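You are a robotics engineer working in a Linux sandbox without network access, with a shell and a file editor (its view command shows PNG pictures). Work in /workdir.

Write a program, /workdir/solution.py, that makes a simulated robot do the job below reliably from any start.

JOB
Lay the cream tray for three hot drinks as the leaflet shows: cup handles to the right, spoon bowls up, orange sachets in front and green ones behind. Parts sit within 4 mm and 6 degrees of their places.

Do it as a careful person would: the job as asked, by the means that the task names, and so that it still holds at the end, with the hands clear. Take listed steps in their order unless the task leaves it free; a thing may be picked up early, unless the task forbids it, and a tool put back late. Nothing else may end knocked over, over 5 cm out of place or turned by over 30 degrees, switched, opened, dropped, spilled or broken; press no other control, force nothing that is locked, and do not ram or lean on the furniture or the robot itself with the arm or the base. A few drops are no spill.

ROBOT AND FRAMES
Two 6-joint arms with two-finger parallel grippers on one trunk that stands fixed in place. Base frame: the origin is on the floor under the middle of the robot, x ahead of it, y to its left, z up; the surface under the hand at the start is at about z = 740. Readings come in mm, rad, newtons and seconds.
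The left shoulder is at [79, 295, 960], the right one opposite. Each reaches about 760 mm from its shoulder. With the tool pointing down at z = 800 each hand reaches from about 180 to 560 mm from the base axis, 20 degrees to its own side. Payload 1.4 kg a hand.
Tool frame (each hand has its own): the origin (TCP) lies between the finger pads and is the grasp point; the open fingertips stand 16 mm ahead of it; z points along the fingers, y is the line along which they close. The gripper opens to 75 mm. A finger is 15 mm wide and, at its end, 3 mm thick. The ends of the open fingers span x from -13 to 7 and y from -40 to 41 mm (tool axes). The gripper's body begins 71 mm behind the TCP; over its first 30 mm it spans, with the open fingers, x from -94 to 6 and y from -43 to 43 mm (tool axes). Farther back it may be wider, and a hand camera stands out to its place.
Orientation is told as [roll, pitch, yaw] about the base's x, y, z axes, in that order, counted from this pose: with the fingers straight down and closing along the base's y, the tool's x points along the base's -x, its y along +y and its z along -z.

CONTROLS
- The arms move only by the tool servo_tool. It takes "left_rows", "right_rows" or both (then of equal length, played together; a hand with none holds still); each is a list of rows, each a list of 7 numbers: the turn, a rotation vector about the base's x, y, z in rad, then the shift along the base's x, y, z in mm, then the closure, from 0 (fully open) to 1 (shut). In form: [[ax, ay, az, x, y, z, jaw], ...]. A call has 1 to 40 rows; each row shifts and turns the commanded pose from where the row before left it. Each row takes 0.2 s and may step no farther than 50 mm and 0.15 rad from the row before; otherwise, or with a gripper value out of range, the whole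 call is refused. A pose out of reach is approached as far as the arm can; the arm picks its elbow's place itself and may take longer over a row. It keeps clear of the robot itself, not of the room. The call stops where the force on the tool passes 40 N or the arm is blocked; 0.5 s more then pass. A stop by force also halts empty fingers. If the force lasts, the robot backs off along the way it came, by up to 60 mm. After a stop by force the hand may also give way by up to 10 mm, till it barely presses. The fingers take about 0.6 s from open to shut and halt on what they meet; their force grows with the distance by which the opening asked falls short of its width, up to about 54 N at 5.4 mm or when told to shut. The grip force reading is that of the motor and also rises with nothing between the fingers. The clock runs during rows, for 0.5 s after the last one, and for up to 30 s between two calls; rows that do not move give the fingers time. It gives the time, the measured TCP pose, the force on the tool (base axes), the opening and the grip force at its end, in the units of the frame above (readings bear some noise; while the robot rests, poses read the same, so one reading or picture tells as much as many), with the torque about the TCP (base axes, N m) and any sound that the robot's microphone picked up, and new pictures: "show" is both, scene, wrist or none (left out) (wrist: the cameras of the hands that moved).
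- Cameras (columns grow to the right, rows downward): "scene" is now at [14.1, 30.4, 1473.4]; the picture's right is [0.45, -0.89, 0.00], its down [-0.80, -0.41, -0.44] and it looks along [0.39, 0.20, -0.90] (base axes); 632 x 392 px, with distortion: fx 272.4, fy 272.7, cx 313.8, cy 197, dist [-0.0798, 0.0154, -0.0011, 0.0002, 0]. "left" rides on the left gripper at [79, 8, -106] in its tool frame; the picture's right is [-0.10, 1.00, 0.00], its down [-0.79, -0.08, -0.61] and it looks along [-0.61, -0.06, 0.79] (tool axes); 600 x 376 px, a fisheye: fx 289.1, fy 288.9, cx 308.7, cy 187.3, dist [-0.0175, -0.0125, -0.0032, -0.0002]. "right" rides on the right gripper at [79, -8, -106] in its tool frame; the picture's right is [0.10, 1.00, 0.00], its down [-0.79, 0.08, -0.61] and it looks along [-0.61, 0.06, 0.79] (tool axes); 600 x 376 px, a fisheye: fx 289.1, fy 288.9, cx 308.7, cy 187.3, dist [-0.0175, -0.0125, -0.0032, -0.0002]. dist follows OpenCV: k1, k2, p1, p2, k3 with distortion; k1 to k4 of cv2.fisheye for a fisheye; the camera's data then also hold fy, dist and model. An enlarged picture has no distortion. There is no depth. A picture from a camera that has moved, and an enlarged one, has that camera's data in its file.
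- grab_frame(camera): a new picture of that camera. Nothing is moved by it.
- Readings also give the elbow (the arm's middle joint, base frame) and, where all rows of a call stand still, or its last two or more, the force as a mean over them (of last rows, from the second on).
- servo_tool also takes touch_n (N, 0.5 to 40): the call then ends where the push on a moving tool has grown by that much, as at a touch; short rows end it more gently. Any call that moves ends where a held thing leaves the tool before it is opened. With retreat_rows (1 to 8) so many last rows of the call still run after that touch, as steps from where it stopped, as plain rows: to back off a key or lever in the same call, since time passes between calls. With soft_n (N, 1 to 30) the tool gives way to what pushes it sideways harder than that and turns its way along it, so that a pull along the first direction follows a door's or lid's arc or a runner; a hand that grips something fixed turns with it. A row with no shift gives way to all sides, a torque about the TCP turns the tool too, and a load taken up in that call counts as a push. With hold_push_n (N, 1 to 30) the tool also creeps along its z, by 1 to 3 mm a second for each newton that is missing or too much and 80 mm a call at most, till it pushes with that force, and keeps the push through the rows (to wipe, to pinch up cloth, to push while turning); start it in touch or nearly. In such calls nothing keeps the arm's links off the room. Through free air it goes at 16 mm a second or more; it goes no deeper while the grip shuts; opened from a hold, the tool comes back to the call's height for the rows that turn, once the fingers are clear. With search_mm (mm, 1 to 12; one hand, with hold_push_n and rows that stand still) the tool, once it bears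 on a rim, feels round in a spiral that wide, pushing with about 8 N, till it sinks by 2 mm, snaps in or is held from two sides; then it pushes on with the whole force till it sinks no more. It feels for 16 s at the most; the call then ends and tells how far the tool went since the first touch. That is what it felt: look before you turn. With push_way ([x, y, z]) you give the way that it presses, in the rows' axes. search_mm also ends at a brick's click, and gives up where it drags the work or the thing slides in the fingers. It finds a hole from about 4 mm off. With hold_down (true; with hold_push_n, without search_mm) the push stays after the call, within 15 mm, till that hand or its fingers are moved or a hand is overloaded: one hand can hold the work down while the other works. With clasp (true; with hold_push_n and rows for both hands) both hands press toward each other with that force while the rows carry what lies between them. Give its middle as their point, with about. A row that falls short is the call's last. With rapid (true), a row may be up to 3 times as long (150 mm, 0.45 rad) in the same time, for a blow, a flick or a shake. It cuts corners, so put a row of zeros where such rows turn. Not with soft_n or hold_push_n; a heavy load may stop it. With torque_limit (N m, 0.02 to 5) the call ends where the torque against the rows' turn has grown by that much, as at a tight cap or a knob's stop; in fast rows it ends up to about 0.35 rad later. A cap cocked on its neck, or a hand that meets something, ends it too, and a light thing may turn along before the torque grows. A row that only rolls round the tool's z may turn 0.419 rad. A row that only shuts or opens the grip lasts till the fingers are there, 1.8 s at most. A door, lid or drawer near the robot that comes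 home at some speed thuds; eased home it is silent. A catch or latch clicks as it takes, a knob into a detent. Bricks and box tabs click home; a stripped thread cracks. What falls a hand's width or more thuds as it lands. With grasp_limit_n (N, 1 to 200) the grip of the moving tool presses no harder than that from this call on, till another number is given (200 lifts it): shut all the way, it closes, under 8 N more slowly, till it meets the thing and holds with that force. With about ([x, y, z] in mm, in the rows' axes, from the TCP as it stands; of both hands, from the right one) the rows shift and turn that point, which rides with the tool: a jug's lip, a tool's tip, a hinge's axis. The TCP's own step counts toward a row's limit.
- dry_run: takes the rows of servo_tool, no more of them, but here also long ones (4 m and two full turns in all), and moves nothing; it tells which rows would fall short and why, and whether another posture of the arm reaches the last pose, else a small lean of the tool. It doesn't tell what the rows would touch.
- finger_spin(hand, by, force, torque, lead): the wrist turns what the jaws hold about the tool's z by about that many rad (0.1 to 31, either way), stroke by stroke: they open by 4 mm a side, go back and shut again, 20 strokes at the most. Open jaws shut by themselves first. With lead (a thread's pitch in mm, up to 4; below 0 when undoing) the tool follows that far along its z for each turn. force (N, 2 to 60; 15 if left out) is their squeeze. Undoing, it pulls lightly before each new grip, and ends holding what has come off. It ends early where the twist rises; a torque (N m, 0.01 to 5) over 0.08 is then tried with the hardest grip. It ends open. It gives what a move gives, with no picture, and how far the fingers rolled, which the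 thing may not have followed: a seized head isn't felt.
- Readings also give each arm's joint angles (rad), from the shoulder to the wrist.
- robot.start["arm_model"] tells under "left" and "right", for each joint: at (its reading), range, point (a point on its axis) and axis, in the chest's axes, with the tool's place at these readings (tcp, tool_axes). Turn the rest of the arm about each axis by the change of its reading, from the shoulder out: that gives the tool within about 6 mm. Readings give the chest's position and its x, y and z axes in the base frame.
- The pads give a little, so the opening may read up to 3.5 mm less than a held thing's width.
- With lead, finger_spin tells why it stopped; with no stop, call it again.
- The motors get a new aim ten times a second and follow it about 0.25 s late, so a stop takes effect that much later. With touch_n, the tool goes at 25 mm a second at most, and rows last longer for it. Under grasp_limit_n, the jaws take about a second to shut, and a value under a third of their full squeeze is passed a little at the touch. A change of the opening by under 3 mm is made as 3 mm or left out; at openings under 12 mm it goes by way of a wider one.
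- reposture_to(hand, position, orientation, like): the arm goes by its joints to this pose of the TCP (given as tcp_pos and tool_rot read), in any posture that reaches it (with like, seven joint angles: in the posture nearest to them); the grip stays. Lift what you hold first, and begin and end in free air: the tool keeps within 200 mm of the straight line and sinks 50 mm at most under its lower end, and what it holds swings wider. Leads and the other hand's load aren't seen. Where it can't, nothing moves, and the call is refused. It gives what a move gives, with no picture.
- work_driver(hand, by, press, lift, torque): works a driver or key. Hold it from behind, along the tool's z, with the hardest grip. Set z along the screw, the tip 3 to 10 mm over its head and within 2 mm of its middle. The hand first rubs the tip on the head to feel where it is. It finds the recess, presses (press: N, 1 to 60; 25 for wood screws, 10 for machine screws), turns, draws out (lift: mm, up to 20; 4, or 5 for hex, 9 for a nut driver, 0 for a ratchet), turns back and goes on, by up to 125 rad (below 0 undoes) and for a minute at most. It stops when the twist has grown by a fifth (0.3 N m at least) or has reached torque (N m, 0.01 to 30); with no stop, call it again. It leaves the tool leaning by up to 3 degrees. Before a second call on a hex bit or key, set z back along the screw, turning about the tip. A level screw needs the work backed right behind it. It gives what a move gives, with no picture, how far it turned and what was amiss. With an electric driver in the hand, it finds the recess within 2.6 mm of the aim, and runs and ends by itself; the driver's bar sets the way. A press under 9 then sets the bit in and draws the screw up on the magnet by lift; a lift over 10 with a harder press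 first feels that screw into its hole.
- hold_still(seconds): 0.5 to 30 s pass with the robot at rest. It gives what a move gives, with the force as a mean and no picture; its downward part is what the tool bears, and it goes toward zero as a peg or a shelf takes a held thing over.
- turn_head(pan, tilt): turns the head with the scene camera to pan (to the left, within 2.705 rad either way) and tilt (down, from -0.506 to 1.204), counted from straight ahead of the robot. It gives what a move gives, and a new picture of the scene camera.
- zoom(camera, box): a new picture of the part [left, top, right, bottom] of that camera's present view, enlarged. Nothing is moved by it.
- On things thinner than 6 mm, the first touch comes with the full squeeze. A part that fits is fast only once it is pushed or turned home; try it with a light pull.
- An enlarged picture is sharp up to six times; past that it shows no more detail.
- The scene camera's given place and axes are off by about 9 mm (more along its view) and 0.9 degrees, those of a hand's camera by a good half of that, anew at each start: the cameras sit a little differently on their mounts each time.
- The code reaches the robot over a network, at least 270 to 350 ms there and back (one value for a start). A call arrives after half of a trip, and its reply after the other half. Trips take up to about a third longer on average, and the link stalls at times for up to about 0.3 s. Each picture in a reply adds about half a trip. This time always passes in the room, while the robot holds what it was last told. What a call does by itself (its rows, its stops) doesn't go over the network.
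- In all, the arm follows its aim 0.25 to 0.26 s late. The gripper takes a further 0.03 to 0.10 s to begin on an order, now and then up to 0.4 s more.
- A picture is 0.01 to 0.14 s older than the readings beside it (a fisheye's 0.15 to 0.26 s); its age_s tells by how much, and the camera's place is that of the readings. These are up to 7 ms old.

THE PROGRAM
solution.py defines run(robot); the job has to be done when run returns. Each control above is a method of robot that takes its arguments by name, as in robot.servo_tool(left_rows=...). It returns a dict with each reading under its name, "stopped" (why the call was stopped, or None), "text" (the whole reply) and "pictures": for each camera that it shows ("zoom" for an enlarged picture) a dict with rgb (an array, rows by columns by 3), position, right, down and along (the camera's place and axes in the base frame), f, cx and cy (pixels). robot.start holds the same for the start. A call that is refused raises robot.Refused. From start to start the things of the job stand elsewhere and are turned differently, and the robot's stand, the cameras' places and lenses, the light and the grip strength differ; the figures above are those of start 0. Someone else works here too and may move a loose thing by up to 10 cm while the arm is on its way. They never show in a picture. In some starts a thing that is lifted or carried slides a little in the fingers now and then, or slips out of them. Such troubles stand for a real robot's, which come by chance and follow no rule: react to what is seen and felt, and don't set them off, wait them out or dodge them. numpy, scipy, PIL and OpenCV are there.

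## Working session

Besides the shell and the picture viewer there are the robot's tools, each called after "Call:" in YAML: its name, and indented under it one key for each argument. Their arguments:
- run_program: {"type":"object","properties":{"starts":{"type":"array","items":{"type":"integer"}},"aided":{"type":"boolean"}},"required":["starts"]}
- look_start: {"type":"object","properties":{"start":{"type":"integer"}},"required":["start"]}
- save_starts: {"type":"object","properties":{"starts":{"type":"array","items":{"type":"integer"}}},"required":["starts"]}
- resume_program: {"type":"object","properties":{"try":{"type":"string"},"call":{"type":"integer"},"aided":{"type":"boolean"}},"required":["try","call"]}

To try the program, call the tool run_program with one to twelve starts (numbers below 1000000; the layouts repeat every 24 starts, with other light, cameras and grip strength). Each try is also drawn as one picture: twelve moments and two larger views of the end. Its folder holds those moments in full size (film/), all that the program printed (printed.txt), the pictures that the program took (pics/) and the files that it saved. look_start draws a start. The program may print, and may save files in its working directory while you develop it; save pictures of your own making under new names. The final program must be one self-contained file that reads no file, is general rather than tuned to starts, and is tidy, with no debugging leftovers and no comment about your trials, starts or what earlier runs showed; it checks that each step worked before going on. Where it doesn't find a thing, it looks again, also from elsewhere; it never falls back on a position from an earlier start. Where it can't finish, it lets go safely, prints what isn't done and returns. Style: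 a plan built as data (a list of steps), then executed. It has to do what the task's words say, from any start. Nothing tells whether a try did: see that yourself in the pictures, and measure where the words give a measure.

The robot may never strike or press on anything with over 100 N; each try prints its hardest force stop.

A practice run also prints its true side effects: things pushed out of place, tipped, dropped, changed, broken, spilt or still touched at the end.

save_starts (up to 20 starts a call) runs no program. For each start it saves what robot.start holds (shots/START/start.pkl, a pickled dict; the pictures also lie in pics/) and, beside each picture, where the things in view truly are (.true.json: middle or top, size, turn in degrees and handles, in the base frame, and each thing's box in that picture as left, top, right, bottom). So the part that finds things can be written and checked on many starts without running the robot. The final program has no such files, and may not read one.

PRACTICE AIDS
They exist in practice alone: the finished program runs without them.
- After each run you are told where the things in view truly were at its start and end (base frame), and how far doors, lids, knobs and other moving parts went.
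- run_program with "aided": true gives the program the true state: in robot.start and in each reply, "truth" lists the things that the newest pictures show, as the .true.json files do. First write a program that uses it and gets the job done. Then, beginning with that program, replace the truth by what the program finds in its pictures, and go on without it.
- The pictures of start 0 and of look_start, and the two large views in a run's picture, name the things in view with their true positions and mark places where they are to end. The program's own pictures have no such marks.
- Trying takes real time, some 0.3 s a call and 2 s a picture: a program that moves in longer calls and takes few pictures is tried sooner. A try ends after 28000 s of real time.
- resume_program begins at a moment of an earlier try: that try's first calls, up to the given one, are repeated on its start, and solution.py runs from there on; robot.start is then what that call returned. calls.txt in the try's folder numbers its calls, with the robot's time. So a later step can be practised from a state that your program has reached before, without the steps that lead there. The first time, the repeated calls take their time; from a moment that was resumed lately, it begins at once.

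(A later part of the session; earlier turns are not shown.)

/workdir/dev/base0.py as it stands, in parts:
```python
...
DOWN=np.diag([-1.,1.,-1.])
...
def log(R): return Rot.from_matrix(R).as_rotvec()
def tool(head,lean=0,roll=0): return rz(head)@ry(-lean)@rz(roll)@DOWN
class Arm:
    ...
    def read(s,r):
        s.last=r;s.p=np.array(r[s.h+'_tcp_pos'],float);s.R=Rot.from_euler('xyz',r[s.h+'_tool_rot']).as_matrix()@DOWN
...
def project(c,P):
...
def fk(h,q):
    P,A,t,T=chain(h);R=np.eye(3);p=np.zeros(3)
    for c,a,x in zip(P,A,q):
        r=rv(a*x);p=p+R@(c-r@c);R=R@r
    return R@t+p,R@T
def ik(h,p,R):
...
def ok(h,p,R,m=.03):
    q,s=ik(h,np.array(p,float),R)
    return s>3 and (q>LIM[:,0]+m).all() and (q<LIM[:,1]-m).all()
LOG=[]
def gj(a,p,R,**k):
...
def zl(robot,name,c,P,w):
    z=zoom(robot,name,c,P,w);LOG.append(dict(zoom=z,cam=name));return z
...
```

View /workdir/m.png

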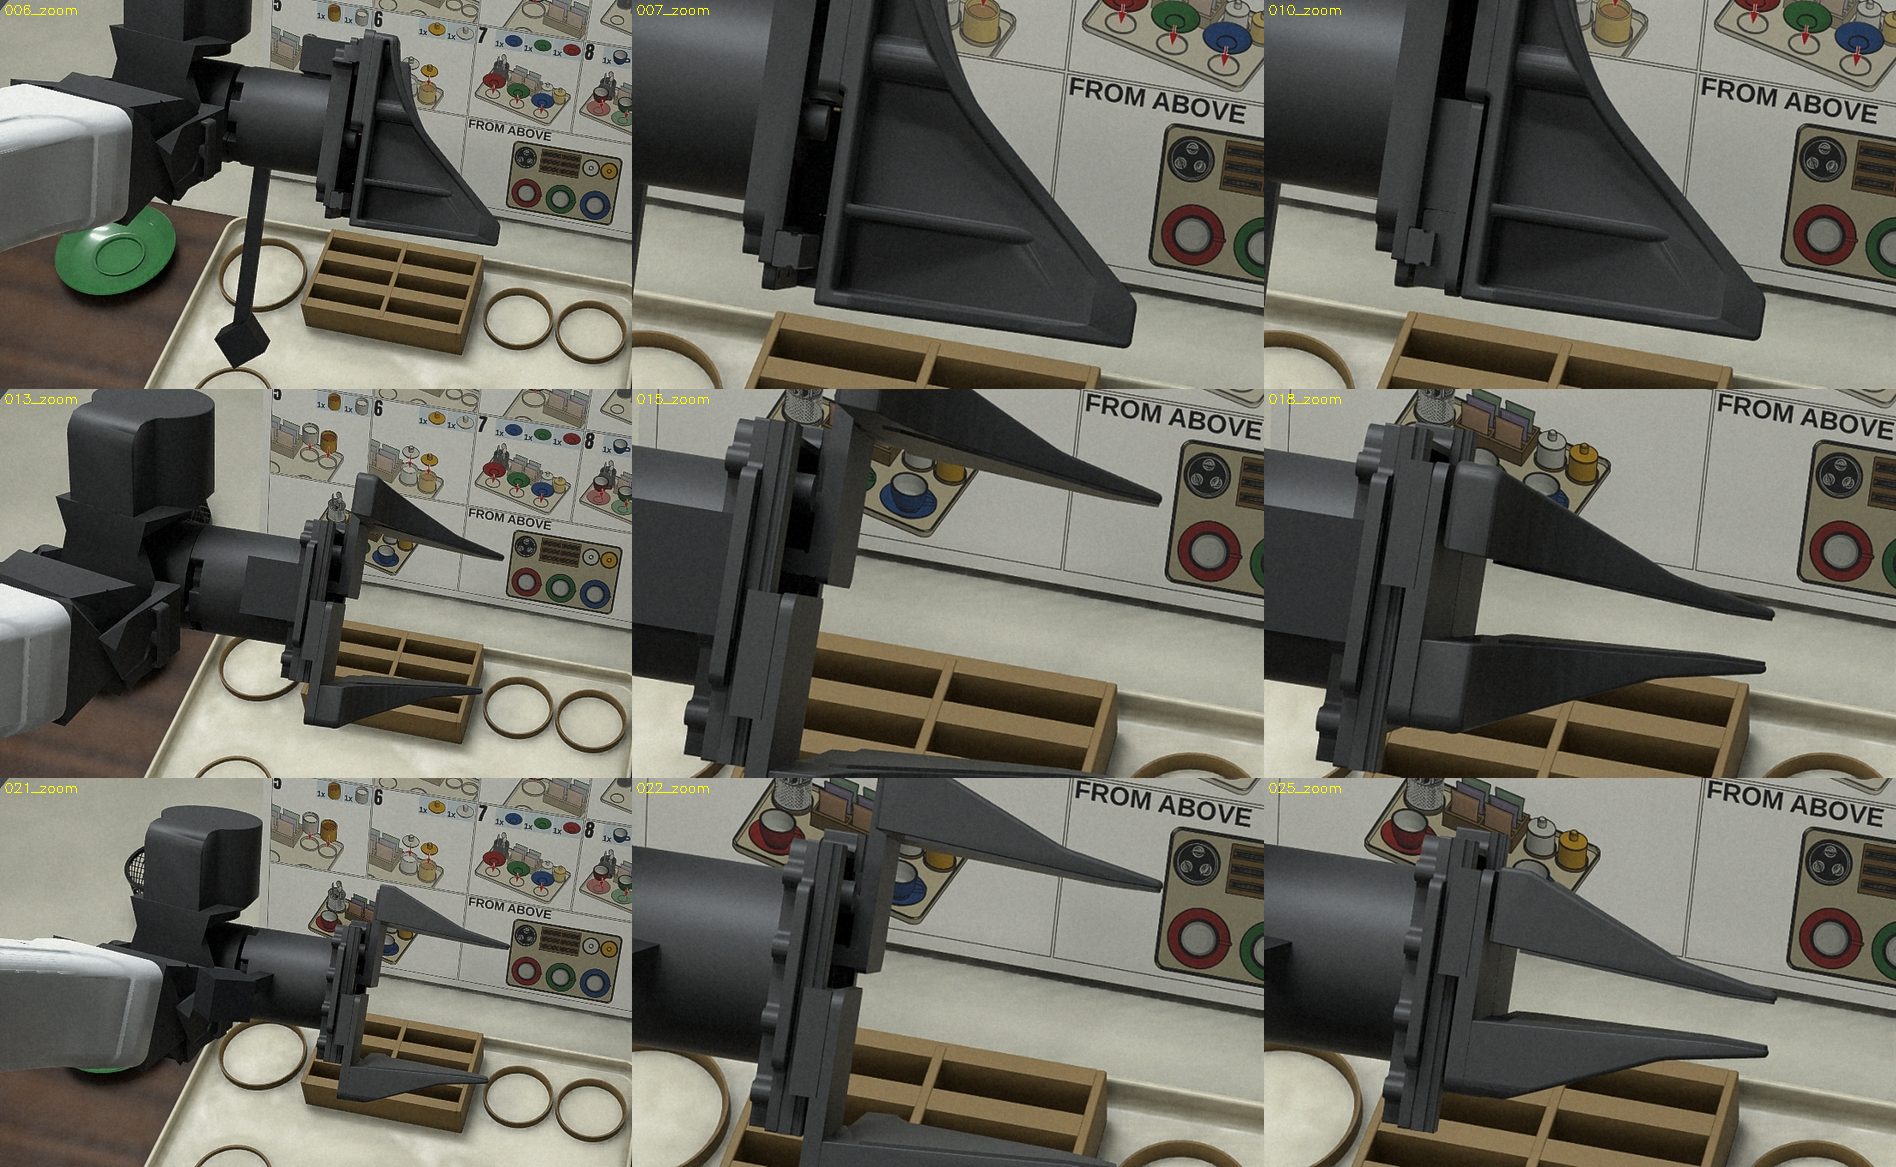

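```bash
cd /workdir; cat > dev/t.py <<'E'
exec(open('dev/base0.py').read())
L=pickle.load(open('runs/006_start1/log.pkl','rb'))
views=[]
for i,e in enumerate(L):
    if 'zoom' in e:
        j=i
        while 'r' not in L[j]:j-=1
        r=L[j]['r'];views.append((e['zoom'],np.array(r['left_tcp_pos']),Rot.from_euler('xyz',r['left_tool_rot']).as_matrix()@DOWN))
def rect(k,ax,off,a0,a1,b0,b1,s,rot=0,sh=(0,0)):
    c,p,R=views[k]
    B,A=np.meshgrid(np.arange(b0,b1,1/s),np.arange(a0,a1,1/s))
    t=np.radians(rot);A2=A*np.cos(t)+B*np.sin(t)+sh[0];B2=-A*np.sin(t)+B*np.cos(t)+sh[1]
    P=np.zeros(A.shape+(3,));P[...,ax]=A2;P[...,2]=B2;P[...,1-ax]=off
    u,v=project(c,P.reshape(-1,3)@R.T+p)
    im=cv2.remap(c['rgb'][...,::-1],u.reshape(A.shape).astype('f'),v.reshape(A.shape).astype('f'),cv2.INTER_CUBIC)
    im=(255*(im/255)**.6).astype(np.uint8)
    for a in range(a0,a1,10):
        cv2.line(im,(0,int((a-a0)*s)),(9999,int((a-a0)*s)),(0,0,255) if a==0 else (0,160,0));cv2.putText(im,str(a),(0,int((a-a0)*s)-2),0,.4,(0,255,255))
    for b in range(b0,b1,10):
        cv2.line(im,(int((b-b0)*s),0),(int((b-b0)*s),9999),(0,0,255) if b==0 else (0,160,0));cv2.putText(im,str(b),(int((b-b0)*s)+1,12),0,.35,(0,255,255))
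    return im
cv2.imwrite('m.png',rect(2,0,-10,-130,110,-220,30,4,0))
cv2.imwrite('m1.png',np.vstack([rect(11,1,3,-50,50,-110,30,7),rect(8,1,0,-70,70,-110,30,7)]))
E
python3 dev/t.py
```

```text
(no output)
```

View /workdir/m.png

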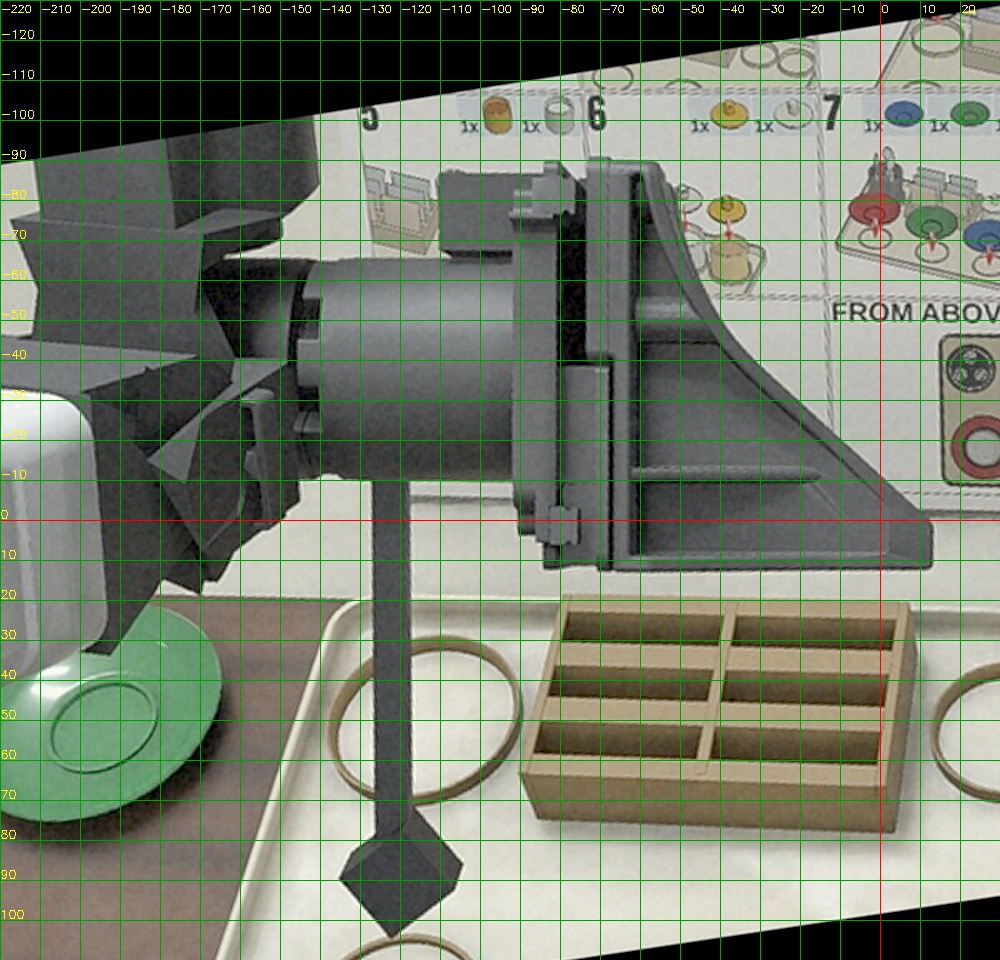

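View /workdir/m1.png

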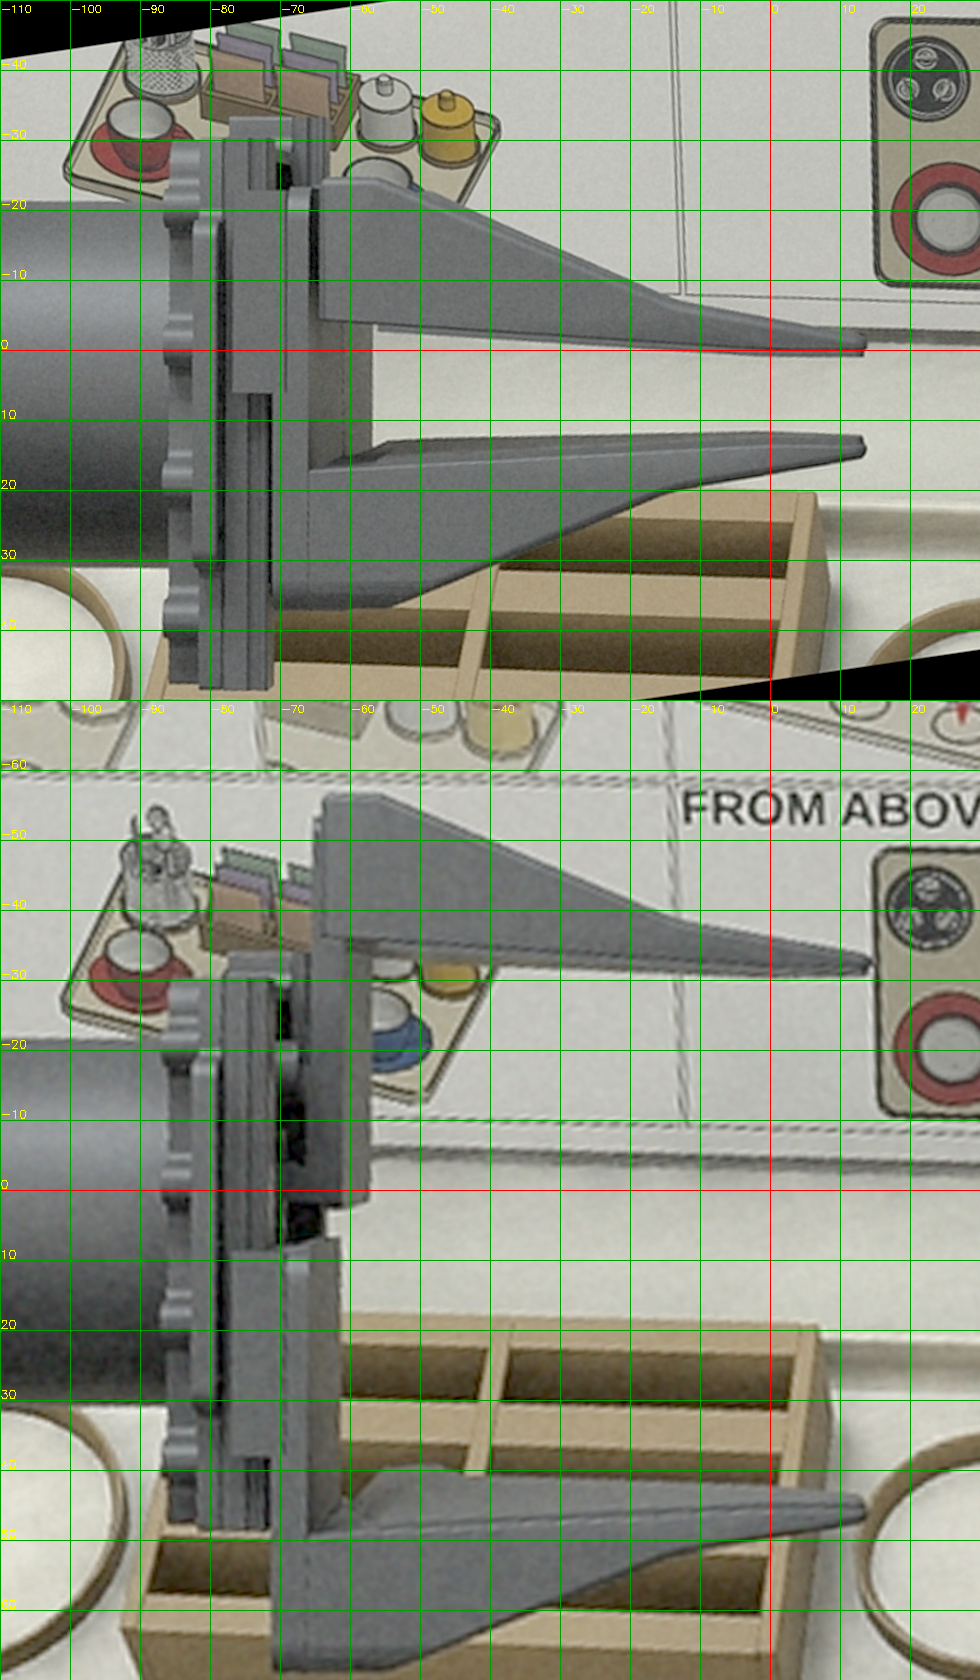

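```bash
cd /workdir
cat >> dev/base0.py <<'E'
GP=np.array([[x,y,z] for x,yy,z in [(6,41,16),(-6,41,16),(-92,62,-53),(6,62,-53),(-95,42,-89),(83,25,-135),(98,25,-119),(83,25,-103),(-75,30,-145),(-15,30,-145),(-44,50,-166),(-110,20,-166),(10,20,-166)] for y in (-yy,yy)],float)
def campose(h,p,R):
    s=1 if h=='left' else -1
    return p+R@[79.5,8*s,-106],R@np.array([[-.098*s,.995,0],[-.788,-.078*s,-.611],[-.608,-.06*s,.792]]).T
def aim(h,R,T,dist,up=15):
    c,C=campose(h,np.zeros(3),R);d=C@[0,-np.sin(np.radians(up)),np.cos(np.radians(up))]
    return np.array(T,float)-d*dist-c
E
cat dev/base0.py > solution.py; cat >> solution.py <<'E'
def run(robot):
    L=Arm(robot,'left');R=Arm(robot,'right');rng=np.random.default_rng(1)
    tr=[t for t in robot.start['truth'] if 'tray' in t['name']][0]['centre'];tx,ty=tr[:2]
    park={'left':([200,600,1000],tool(65)),'right':([200,-600,1000],tool(-65))}
    gj(R,*park['right']);gj(L,*park['left'])
    r=robot.turn_head(pan=np.arctan2(ty,tx),tilt=1.0);c=r['pictures']['scene'];LOG.append(dict(scene=r))
    zl(robot,'scene',c,[tx,ty,760],250)
    for P in ([60,110],[60,-110],[-60,110],[-60,-110]):zl(robot,'scene',c,[tx+P[0],ty+P[1],760],140)
    for a in (L,R):
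        n=0
        while n<36:
            T=[tx+rng.uniform(-100,100),ty+rng.uniform(-180,180),755]
            Rm=tool(rng.uniform(-90,90),rng.uniform(0,60)*rng.choice([.3,1]),rng.uniform(-130,130))
            p=aim(a.h,Rm,T,rng.uniform(190,330),rng.uniform(5,25))
            if not ok(a.h,p,Rm):continue
            q0=ik(a.h,a.cp,a.cR)[0];q1=ik(a.h,p,Rm)[0];good=True
            if abs(q1-q0).max()>2.2:continue
            for t in np.linspace(0,1,12):
                pp,RR=fk(a.h,q0+(q1-q0)*t);G=GP@RR.T+pp
                lim=np.where(G[:,1]<ty-230,895,np.where(G[:,1]>ty+210,850,815))
                if (G[:,2]<lim).any() or G[:,0].max()>tx+150 or (G[:,0].min()<170 and t==1):good=False
            if not good:continue
            gj(a,p,Rm,rest=3,show='wrist');n+=1
            if n==18:
                for k in range(10):
                    d=np.array([[2,0,0],[0,2,0],[0,0,2],[-3,0,0],[0,-3,0]][k//2])
                    gj(a,a.cp+d,a.cR,rest=2,show='wrist')
        gj(a,a.cp+[0,0,0],a.cR)
        p=np.array([350,300 if a is L else -300,1000.]);gj(a,p,tool(0,10));gj(a,*park[a.h])
    pickle.dump(LOG,open('log.pkl','wb'))
E
```

```text
(no output)
```

Call:
run_program:
  starts: [6,18,14]
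  aided: true

```text
start 6: the program crashed; ended at 258 s after 79 calls; force stops 0; side effects: none; picture: runs/007_start6/film.png
truly, at the start (base frame, mm): cream guest tray middle [420.0, 170.0, 768.0], turned -90.0 degrees; red saucer middle [245.0, 668.0, 752.0], turned 2.0 degrees; red cup middle [366.0, -95.0, 775.0], turned 60.0 degrees; green saucer middle [485.0, 460.0, 759.0], turned -90.0 degrees; green cup middle [267.0, -218.0, 775.0], turned -15.0 degrees; blue saucer middle [265.0, 455.0, 759.0], turned -90.0 degrees; blue cup middle [267.0, -100.0, 775.0], turned 10.0 degrees; small mesh holder middle [654.0, 546.0, 776.0], turned -131.0 degrees; little spoon middle [444.0, -262.0, 814.0], turned -90.0 degrees; little spoon middle [486.0, -262.0, 814.0], turned -90.0 degrees; little spoon middle [528.0, -262.0, 814.0], turned -90.0 degrees; green sachet middle [498.0, -177.0, 794.0], turned -90.0 degrees; green sachet middle [471.0, -107.0, 794.0], turned -90.0 degrees; purple sachet middle [525.0, -107.0, 794.0], turned -90.0 degrees; purple sachet middle [471.0, -177.0, 794.0], turned -90.0 degrees; orange sachet middle [525.0, -177.0, 794.0], turned -90.0 degrees
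truly, at the end (base frame, mm): cream guest tray middle [420.0, 170.0, 768.0], turned -90.0 degrees; red saucer middle [245.0, 668.0, 752.0], turned 2.0 degrees; red cup middle [366.0, -95.0, 775.0], turned 60.0 degrees; green saucer middle [485.0, 460.0, 759.0], turned -90.0 degrees; green cup middle [267.0, -218.0, 775.0], turned -15.0 degrees; blue saucer middle [265.0, 455.0, 759.0], turned -90.0 degrees; blue cup middle [267.0, -100.0, 775.0], turned 10.0 degrees; small mesh holder middle [654.0, 546.0, 776.0], turned -131.0 degrees; green sachet middle [498.0, -177.0, 794.0], turned -90.0 degrees; green sachet middle [471.0, -107.0, 794.0], turned -90.0 degrees; purple sachet middle [525.0, -107.0, 794.0], turned -90.0 degrees; purple sachet middle [471.0, -177.0, 794.0], turned -90.0 degrees; orange sachet middle [525.0, -177.0, 794.0], turned -90.0 degrees; orange sachet middle [498.0, -107.0, 794.0], turned -90.0 degrees; sugar pot middle [383.0, 690.0, 765.0], turned -147.0 degrees; white pot lid middle [226.0, 247.0, 764.0], turned -117.0 degrees
Traceback (most recent call last):
  File "solution.py", line 120, in run
    gj(a,a.cp+d,a.cR,rest=2,show='wrist')
    ~~^^^^^^^^^^^^^^^^^^^^^^^^^^^^^^^^^^^
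  File "solution.py", line 72, in gj
    assert ok(a.h,p,R),(p,q1)
           ~~^^^^^^^^^
AssertionError: (array([429.37,   7.77, 838.24]), array([ 0.7 ,  1.23,  0.46,  1.43,  1.59, -0.01]))

start 18: the program ran to its end; ended at 328 s after 106 calls; force stops 0; side effects: none; picture: runs/007_start18/film.png
truly, at the start (base frame, mm): cream guest tray middle [420.0, 120.0, 768.0], turned -90.0 degrees; red saucer middle [383.0, 589.0, 757.0], turned 153.0 degrees; red cup middle [366.0, -145.0, 775.0], turned 60.0 degrees; green saucer middle [485.0, 410.0, 759.0], turned -90.0 degrees; green cup middle [266.0, -268.0, 775.0], turned -15.0 degrees; blue saucer middle [287.0, 421.0, 759.0], turned 110.0 degrees; blue cup middle [267.0, -150.0, 775.0], turned 10.0 degrees; small mesh holder middle [534.0, 628.0, 776.0], turned -21.0 degrees; little spoon middle [443.0, -312.0, 814.0], turned -90.0 degrees; little spoon middle [485.0, -312.0, 814.0], turned -90.0 degrees; little spoon middle [527.0, -312.0, 814.0], turned -90.0 degrees; green sachet middle [498.0, -227.0, 794.0], turned -90.0 degrees; green sachet middle [471.0, -157.0, 794.0], turned -90.0 degrees; purple sachet middle [525.0, -157.0, 794.0], turned -90.0 degrees; purple sachet middle [471.0, -227.0, 794.0], turned -90.0 degrees; orange sachet middle [525.0, -227.0, 794.0], turned -90.0 degrees
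truly, at the end (base frame, mm): cream guest tray middle [420.0, 120.0, 768.0], turned -90.0 degrees; red saucer middle [383.0, 589.0, 757.0], turned 153.0 degrees; red cup middle [366.0, -145.0, 775.0], turned 60.0 degrees; green saucer middle [485.0, 410.0, 759.0], turned -90.0 degrees; green cup middle [266.0, -268.0, 775.0], turned -15.0 degrees; blue saucer middle [287.0, 421.0, 759.0], turned 110.0 degrees; blue cup middle [267.0, -150.0, 775.0], turned 10.0 degrees; small mesh holder middle [534.0, 628.0, 776.0], turned -21.0 degrees; little spoon middle [443.0, -312.0, 814.0], turned -90.0 degrees; little spoon middle [485.0, -312.0, 814.0], turned -90.0 degrees; little spoon middle [527.0, -312.0, 814.0], turned -90.0 degrees; green sachet middle [498.0, -227.0, 794.0], turned -90.0 degrees; green sachet middle [471.0, -157.0, 794.0], turned -90.0 degrees; purple sachet middle [525.0, -157.0, 794.0], turned -90.0 degrees; purple sachet middle [471.0, -227.0, 794.0], turned -90.0 degrees; orange sachet middle [525.0, -227.0, 794.0], turned -90.0 degrees

start 14: the program ran to its end; ended at 333 s after 106 calls; force stops 0; side effects: none; picture: runs/007_start14/film.png
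truly, at the start (base frame, mm): cream guest tray middle [470.0, 141.0, 768.0], turned -90.0 degrees; red saucer middle [414.0, 591.0, 759.0], turned -174.0 degrees; red cup middle [415.0, -124.0, 775.0], turned 60.0 degrees; green saucer middle [535.0, 431.0, 759.0], turned -90.0 degrees; green cup middle [316.0, -247.0, 775.0], turned -15.0 degrees; blue saucer middle [315.0, 426.0, 759.0], turned -90.0 degrees; blue cup middle [316.0, -129.0, 775.0], turned 10.0 degrees; small mesh holder middle [664.0, 544.0, 776.0], turned 55.0 degrees; little spoon middle [493.0, -291.0, 814.0], turned -90.0 degrees; little spoon middle [535.0, -291.0, 814.0], turned -90.0 degrees; little spoon middle [577.0, -291.0, 814.0], turned -90.0 degrees; green sachet middle [547.0, -206.0, 794.0], turned -90.0 degrees; green sachet middle [520.0, -136.0, 794.0], turned -90.0 degrees; purple sachet middle [574.0, -136.0, 794.0], turned -90.0 degrees; purple sachet middle [520.0, -206.0, 794.0], turned -90.0 degrees; orange sachet middle [574.0, -206.0, 794.0], turned -90.0 degrees
truly, at the end (base frame, mm): cream guest tray middle [470.0, 141.0, 768.0], turned -90.0 degrees; red saucer middle [414.0, 591.0, 759.0], turned -174.0 degrees; red cup middle [415.0, -124.0, 775.0], turned 60.0 degrees; green saucer middle [535.0, 431.0, 759.0], turned -90.0 degrees; green cup middle [316.0, -247.0, 775.0], turned -15.0 degrees; blue saucer middle [315.0, 426.0, 759.0], turned -90.0 degrees; blue cup middle [316.0, -129.0, 775.0], turned 10.0 degrees; small mesh holder middle [664.0, 544.0, 776.0], turned 55.0 degrees; little spoon middle [493.0, -291.0, 814.0], turned -90.0 degrees; little spoon middle [535.0, -291.0, 814.0], turned -90.0 degrees; little spoon middle [577.0, -291.0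, 814.0], turned -90.0 degrees; green sachet middle [547.0, -206.0, 794.0], turned -90.0 degrees; green sachet middle [520.0, -136.0, 794.0], turned -90.0 degrees; purple sachet middle [574.0, -136.0, 794.0], turned -90.0 degrees; purple sachet middle [520.0, -206.0, 794.0], turned -90.0 degrees; orange sachet middle [574.0, -206.0, 794.0], turned -90.0 degrees
```

```bash
cd /workdir; ls runs; du -sh runs; df -h /workdir
```

```text
003_start1
004_start1
005_start1
006_start1
007_start14
007_start18
007_start6
297M	runs
Filesystem      Size  Used Avail Use% Mounted on
/dev/vda        252G  1.8G   80G   3% /
```

```bash
cd /workdir; cat > dev/t.py <<'E'
exec(open('dev/base0.py').read())
T={}
for s in (18,14):
  L=pickle.load(open(f'runs/007_start{s}/log.pkl','rb'))
  for e in L:
    if 'r' in e:
        for t in e['r'].get('truth',[]): T[(s,t['name'])]=t
for k,t in sorted(T.items()):
    if k[0]==18 or (18,k[1]) not in T:print({a:b for a,b in t.items() if a!='box'})
# tracking errors
for h in ('left','right'):
    print(h)
    for e in [e for e in L if e.get('h')==h][15:34]:
        q=np.delete(e['r'][h+'_joint angles'],2);print(np.round(1000*(e['q1']-e['q0'])).astype(int),np.round(1000*(q-e['q1'])).astype(int),np.array(e['r'][h+'_tcp_pos'])-fk(h,e['q1'])[0],e['r'][h+'_wrist_force'])
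E
python3 dev/t.py
```

```text
{'name': 'blue cup', 'centre': [267.0, -150.0, 775.0], 'size': [96.0, 72.0, 53.0], 'yaw': 10.0, 'tilt': 0, 'foot_top_z': [749.0, 802.0]}
{'name': 'blue saucer', 'centre': [287.0, 421.0, 759.0], 'size': [110.0, 110.0, 20.0], 'yaw': 110.0, 'tilt': 0, 'foot_top_z': [749.0, 769.0]}
{'name': 'cream guest tray', 'centre': [420.0, 120.0, 768.0], 'size': [400.0, 260.0, 38.0], 'yaw': -90.0, 'tilt': 0, 'foot_top_z': [749.0, 787.0]}
{'name': 'green cup', 'centre': [266.0, -268.0, 775.0], 'size': [96.0, 72.0, 53.0], 'yaw': -15.0, 'tilt': 0, 'foot_top_z': [749.0, 802.0]}
{'name': 'green sachet', 'centre': [471.0, -157.0, 794.0], 'size': [60.0, 7.0, 82.0], 'yaw': -90.0, 'tilt': 0, 'foot_top_z': [753.0, 835.0]}
{'name': 'green saucer', 'centre': [485.0, 410.0, 759.0], 'size': [110.0, 110.0, 20.0], 'yaw': -90.0, 'tilt': 0, 'foot_top_z': [749.0, 769.0]}
{'name': 'little spoon', 'centre': [527.0, -312.0, 814.0], 'size': [23.0, 5.0, 122.0], 'yaw': -90.0, 'tilt': 0, 'foot_top_z': [753.0, 875.0]}
{'name': 'orange sachet', 'centre': [525.0, -227.0, 794.0], 'size': [60.0, 7.0, 82.0], 'yaw': -90.0, 'tilt': 0, 'foot_top_z': [753.0, 835.0]}
{'name': 'purple sachet', 'centre': [471.0, -227.0, 794.0], 'size': [60.0, 7.0, 82.0], 'yaw': -90.0, 'tilt': 0, 'foot_top_z': [753.0, 835.0]}
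{'name': 'red cup', 'centre': [366.0, -145.0, 775.0], 'size': [96.0, 72.0, 53.0], 'yaw': 60.0, 'tilt': 0, 'foot_top_z': [749.0, 802.0]}
{'name': 'red saucer', 'centre': [383.0, 589.0, 757.0], 'size': [110.0, 110.0, 20.0], 'yaw': 153.0, 'tilt': 15, 'foot_top_z': [729.0, 786.0]}
{'name': 'small mesh holder', 'centre': [534.0, 628.0, 776.0], 'size': [72.0, 72.0, 72.0], 'yaw': -21.0, 'tilt': 0, 'foot_top_z': [740.0, 812.0]}
left
[  -54   399  -574   244   -59 -1451] [ 3 -5  2 -5  9  9] [ 0.44 -0.88  1.66] [-2.9, 0.3, -0.6]
[ 425 -204  738 -763  240 1777] [  0   5  -8  13 -12  -9] [-2.79 -0.3  -1.07] [1.6, -1.1, 0.1]
[ -443   286  -514   294  -247 -1120] [  3 -14  20 -18   9  10] [-0.14 -0.12  1.37] [-1.6, 1.0, 0.4]
[ 205  159 -597  528  -42 -416] [  1 -11  17 -12  10   8] [0.7  0.64 0.98] [-3.1, 1.9, -1.1]
[ -2  12 -22  10   0  -2] [  3 -14  20 -15  10   8] [0.   0.24 1.28] [-3.9, 2.1, -0.8]
[ -2  13 -23  11   0  -2] [  3 -15  17 -12  11   9] [-0.2  -0.26  1.88] [-2.8, 2.9, -1.1]
[-3 -9 16 -7  0 -3] [ 3 -4 -2 -4 11  9] [ 1.   -0.46  2.28] [-2.4, 1.6, 0.1]
[-3 -8 15 -7  0 -3] [ 1  0  2  2 11  9] [-0.5   0.94 -0.62] [2.8, -1.4, 1.2]
[  0   3 -13  10   0   0] [ 1  1 -6 -2 11  7] [ 1.4  -0.16  0.98] [-2.1, 0.9, -1.3]
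[  0   3 -13  10   0   0] [ 3  0 -8  2 11  7] [ 1.2  -0.36  2.38] [-3.1, 2.3, -1.2]
[  3 -19  34 -16   0   3] [  2  12 -15  13   9   6] [-0.4   0.94 -1.12] [2.5, -2.6, 0.9]
[  3 -18  32 -14   0   3] [  1  10 -12  14   9   2] [-0.3   1.64 -1.62] [1.9, -1.5, 0.6]
[  5  12 -21   9   1   5] [  1   2 -10   4   8  -3] [0.8  0.14 1.68] [-0.7, 0.8, 0.9]
[  5  12 -22  10   1   5] [  2   4 -16   4   7  -5] [ 2.2  -0.26  2.58] [-3.8, 2.8, -0.7]
[ -598  -763  1237  -457  -195 -1467] [-1 -1  0  9  8  5] [-2.66  1.52 -0.02] [2.6, -0.4, -0.1]
[ 501   73  -17 -219  228  435] [ -1   1  -4   5 -10  -8] [ 0.36 -1.21  0.63] [-0.3, -0.5, 0.0]
[ -18  -18   51 -146  175  925] [  2   2  -2   6  -7 -11] [-1.19 -1.3  -0.58] [2.1, -2.3, -0.4]
[ -67  186  -54 -119  420 1644] [  6  -5  -2  21 -10  -5] [-4.35 -2.59 -0.09] [-1.6, 0.7, 0.8]
[ -187   490  -906   694  -747 -2048] [ 3 -4 -1 -3  7  6] [ 1.16 -0.79  1.95] [-2.0, 0.3, 0.2]
right
[ -359   145  -539   524  -703 -1319] [ 3 -1 -6 -2  8 14] [0.71 1.52 1.89] [-2.3, -2.3, -0.5]
[    3   171   -39   -72     6 -1643] [3 2 4 2 2 8] [-1.46 -0.73 -1.32] [-0.2, -0.6, -1.2]
[ 346  102 -101  -69  255 2052] [  3  12 -31  24  -8 -10] [-1.73  2.24  2.47] [-1.2, -3.5, -0.7]
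[-474 -490  876 -916 -497 -332] [ 1  3  0 15  9  7] [-2.16 -2.64 -2.39] [0.3, 0.4, 0.0]
[-3  6 -9  4 -1 -2] [ 2 -1 -2 12 11  7] [-0.76 -1.44  0.51] [-0.9, -0.6, -0.6]
[-3  6 -9  4 -1 -2] [ 3 -5  0  8 11  7] [-0.56 -0.94  0.81] [-0.8, -1.3, 0.2]
[ 4  4 -5  1  2  3] [ 3 -3 -4  7  9  4] [ 0.34 -0.24  1.41] [-1.8, -0.1, 0.0]
[ 4  4 -5  1  2  3] [ 1 -5  2  6  7  0] [-0.56 -0.94  0.81] [-1.6, -1.9, -0.1]
[ 0 -3 -4  7  0  0] [ 1 -2 -1 -1  7  0] [0.64 0.16 1.01] [-1.0, -0.6, -0.5]
[ 0 -3 -4  7  0  0] [ 1  1 -1 -7  7  0] [1.44 0.86 0.11] [-1.0, -0.2, -0.3]
[ 4 -9 14 -6  2  3] [ 3  8 -9 -2  4 -1] [ 1.84  1.76 -0.59] [2.3, 1.2, -0.4]
[ 4 -9 14 -5  2  3] [ 3  7 -6  4  3 -4] [-0.06  0.46 -1.69] [2.5, 0.8, -0.2]
[-6 -6  8 -1 -3 -5] [ 5  7 -7  5  6  1] [-0.56  1.16 -1.89] [1.9, 1.0, -1.1]
[-6 -5  8 -1 -4 -5] [ 4  6 -3  6  9  4] [-0.76  0.46 -2.09] [1.3, 1.5, -0.4]
[  323   508 -1147  1113   504  -342] [  3  -4   3 -14  -8   8] [-0.45  3.93  0.15] [-3.2, -3.5, -0.4]
[-358   94   73 -151 -276 1112] [  3  12 -21  20   9  -9] [-1.49 -1.09 -1.19] [3.3, 2.0, -0.1]
[ 491 -154  361 -633  346 -487] [  2  11 -10  19  -3  13] [-3.65 -0.57 -4.55] [1.6, 3.2, -0.6]
[-254 -400  410  523 -298 -166] [  8   9 -12   0   8  11] [ 0.84  3.29 -0.72] [1.3, 1.9, 0.3]
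[-168  449 -758  291   -1  466] [  4   5 -19   6   8 -11] [1.17 1.11 1.68] [-3.4, -1.3, -0.8]
```

```bash
cd /workdir; cat > dev/t.py <<'E'
exec(open('dev/base0.py').read())
L=pickle.load(open(f'runs/007_start18/log.pkl','rb'))
Z=[e['zoom'] for e in L if 'zoom' in e]
def ortho(c,z,x0,x1,y0,y1,s):
    Y,X=np.meshgrid(np.arange(y1,y0,-1/s),np.arange(x1,x0,-1/s))
    u,v=project(c,np.c_[X.ravel()+420,Y.ravel()+120,np.full(X.size,z)])
    im=cv2.remap(c['rgb'][...,::-1],u.reshape(X.shape).astype('f'),v.reshape(X.shape).astype('f'),cv2.INTER_CUBIC)
    for a in range(x0,x1,20):
        cv2.line(im,(0,int((x1-a)*s)),(9999,int((x1-a)*s)),(0,160,0));cv2.putText(im,str(a),(0,int((x1-a)*s)-2),0,.4,(0,255,255))
    for b in range(y0,y1,20):
        cv2.line(im,(int((y1-b)*s),0),(int((y1-b)*s),9999),(0,160,0));cv2.putText(im,str(b),(int((y1-b)*s)+1,12),0,.35,(0,255,255))
    return im
cv2.imwrite('m.png',np.vstack([ortho(Z[0],754,-160,160,-220,220,2.5),ortho(Z[0],787,0,160,-220,220,2.5)]))
E
python3 dev/t.py
```

```text
(no output)
```

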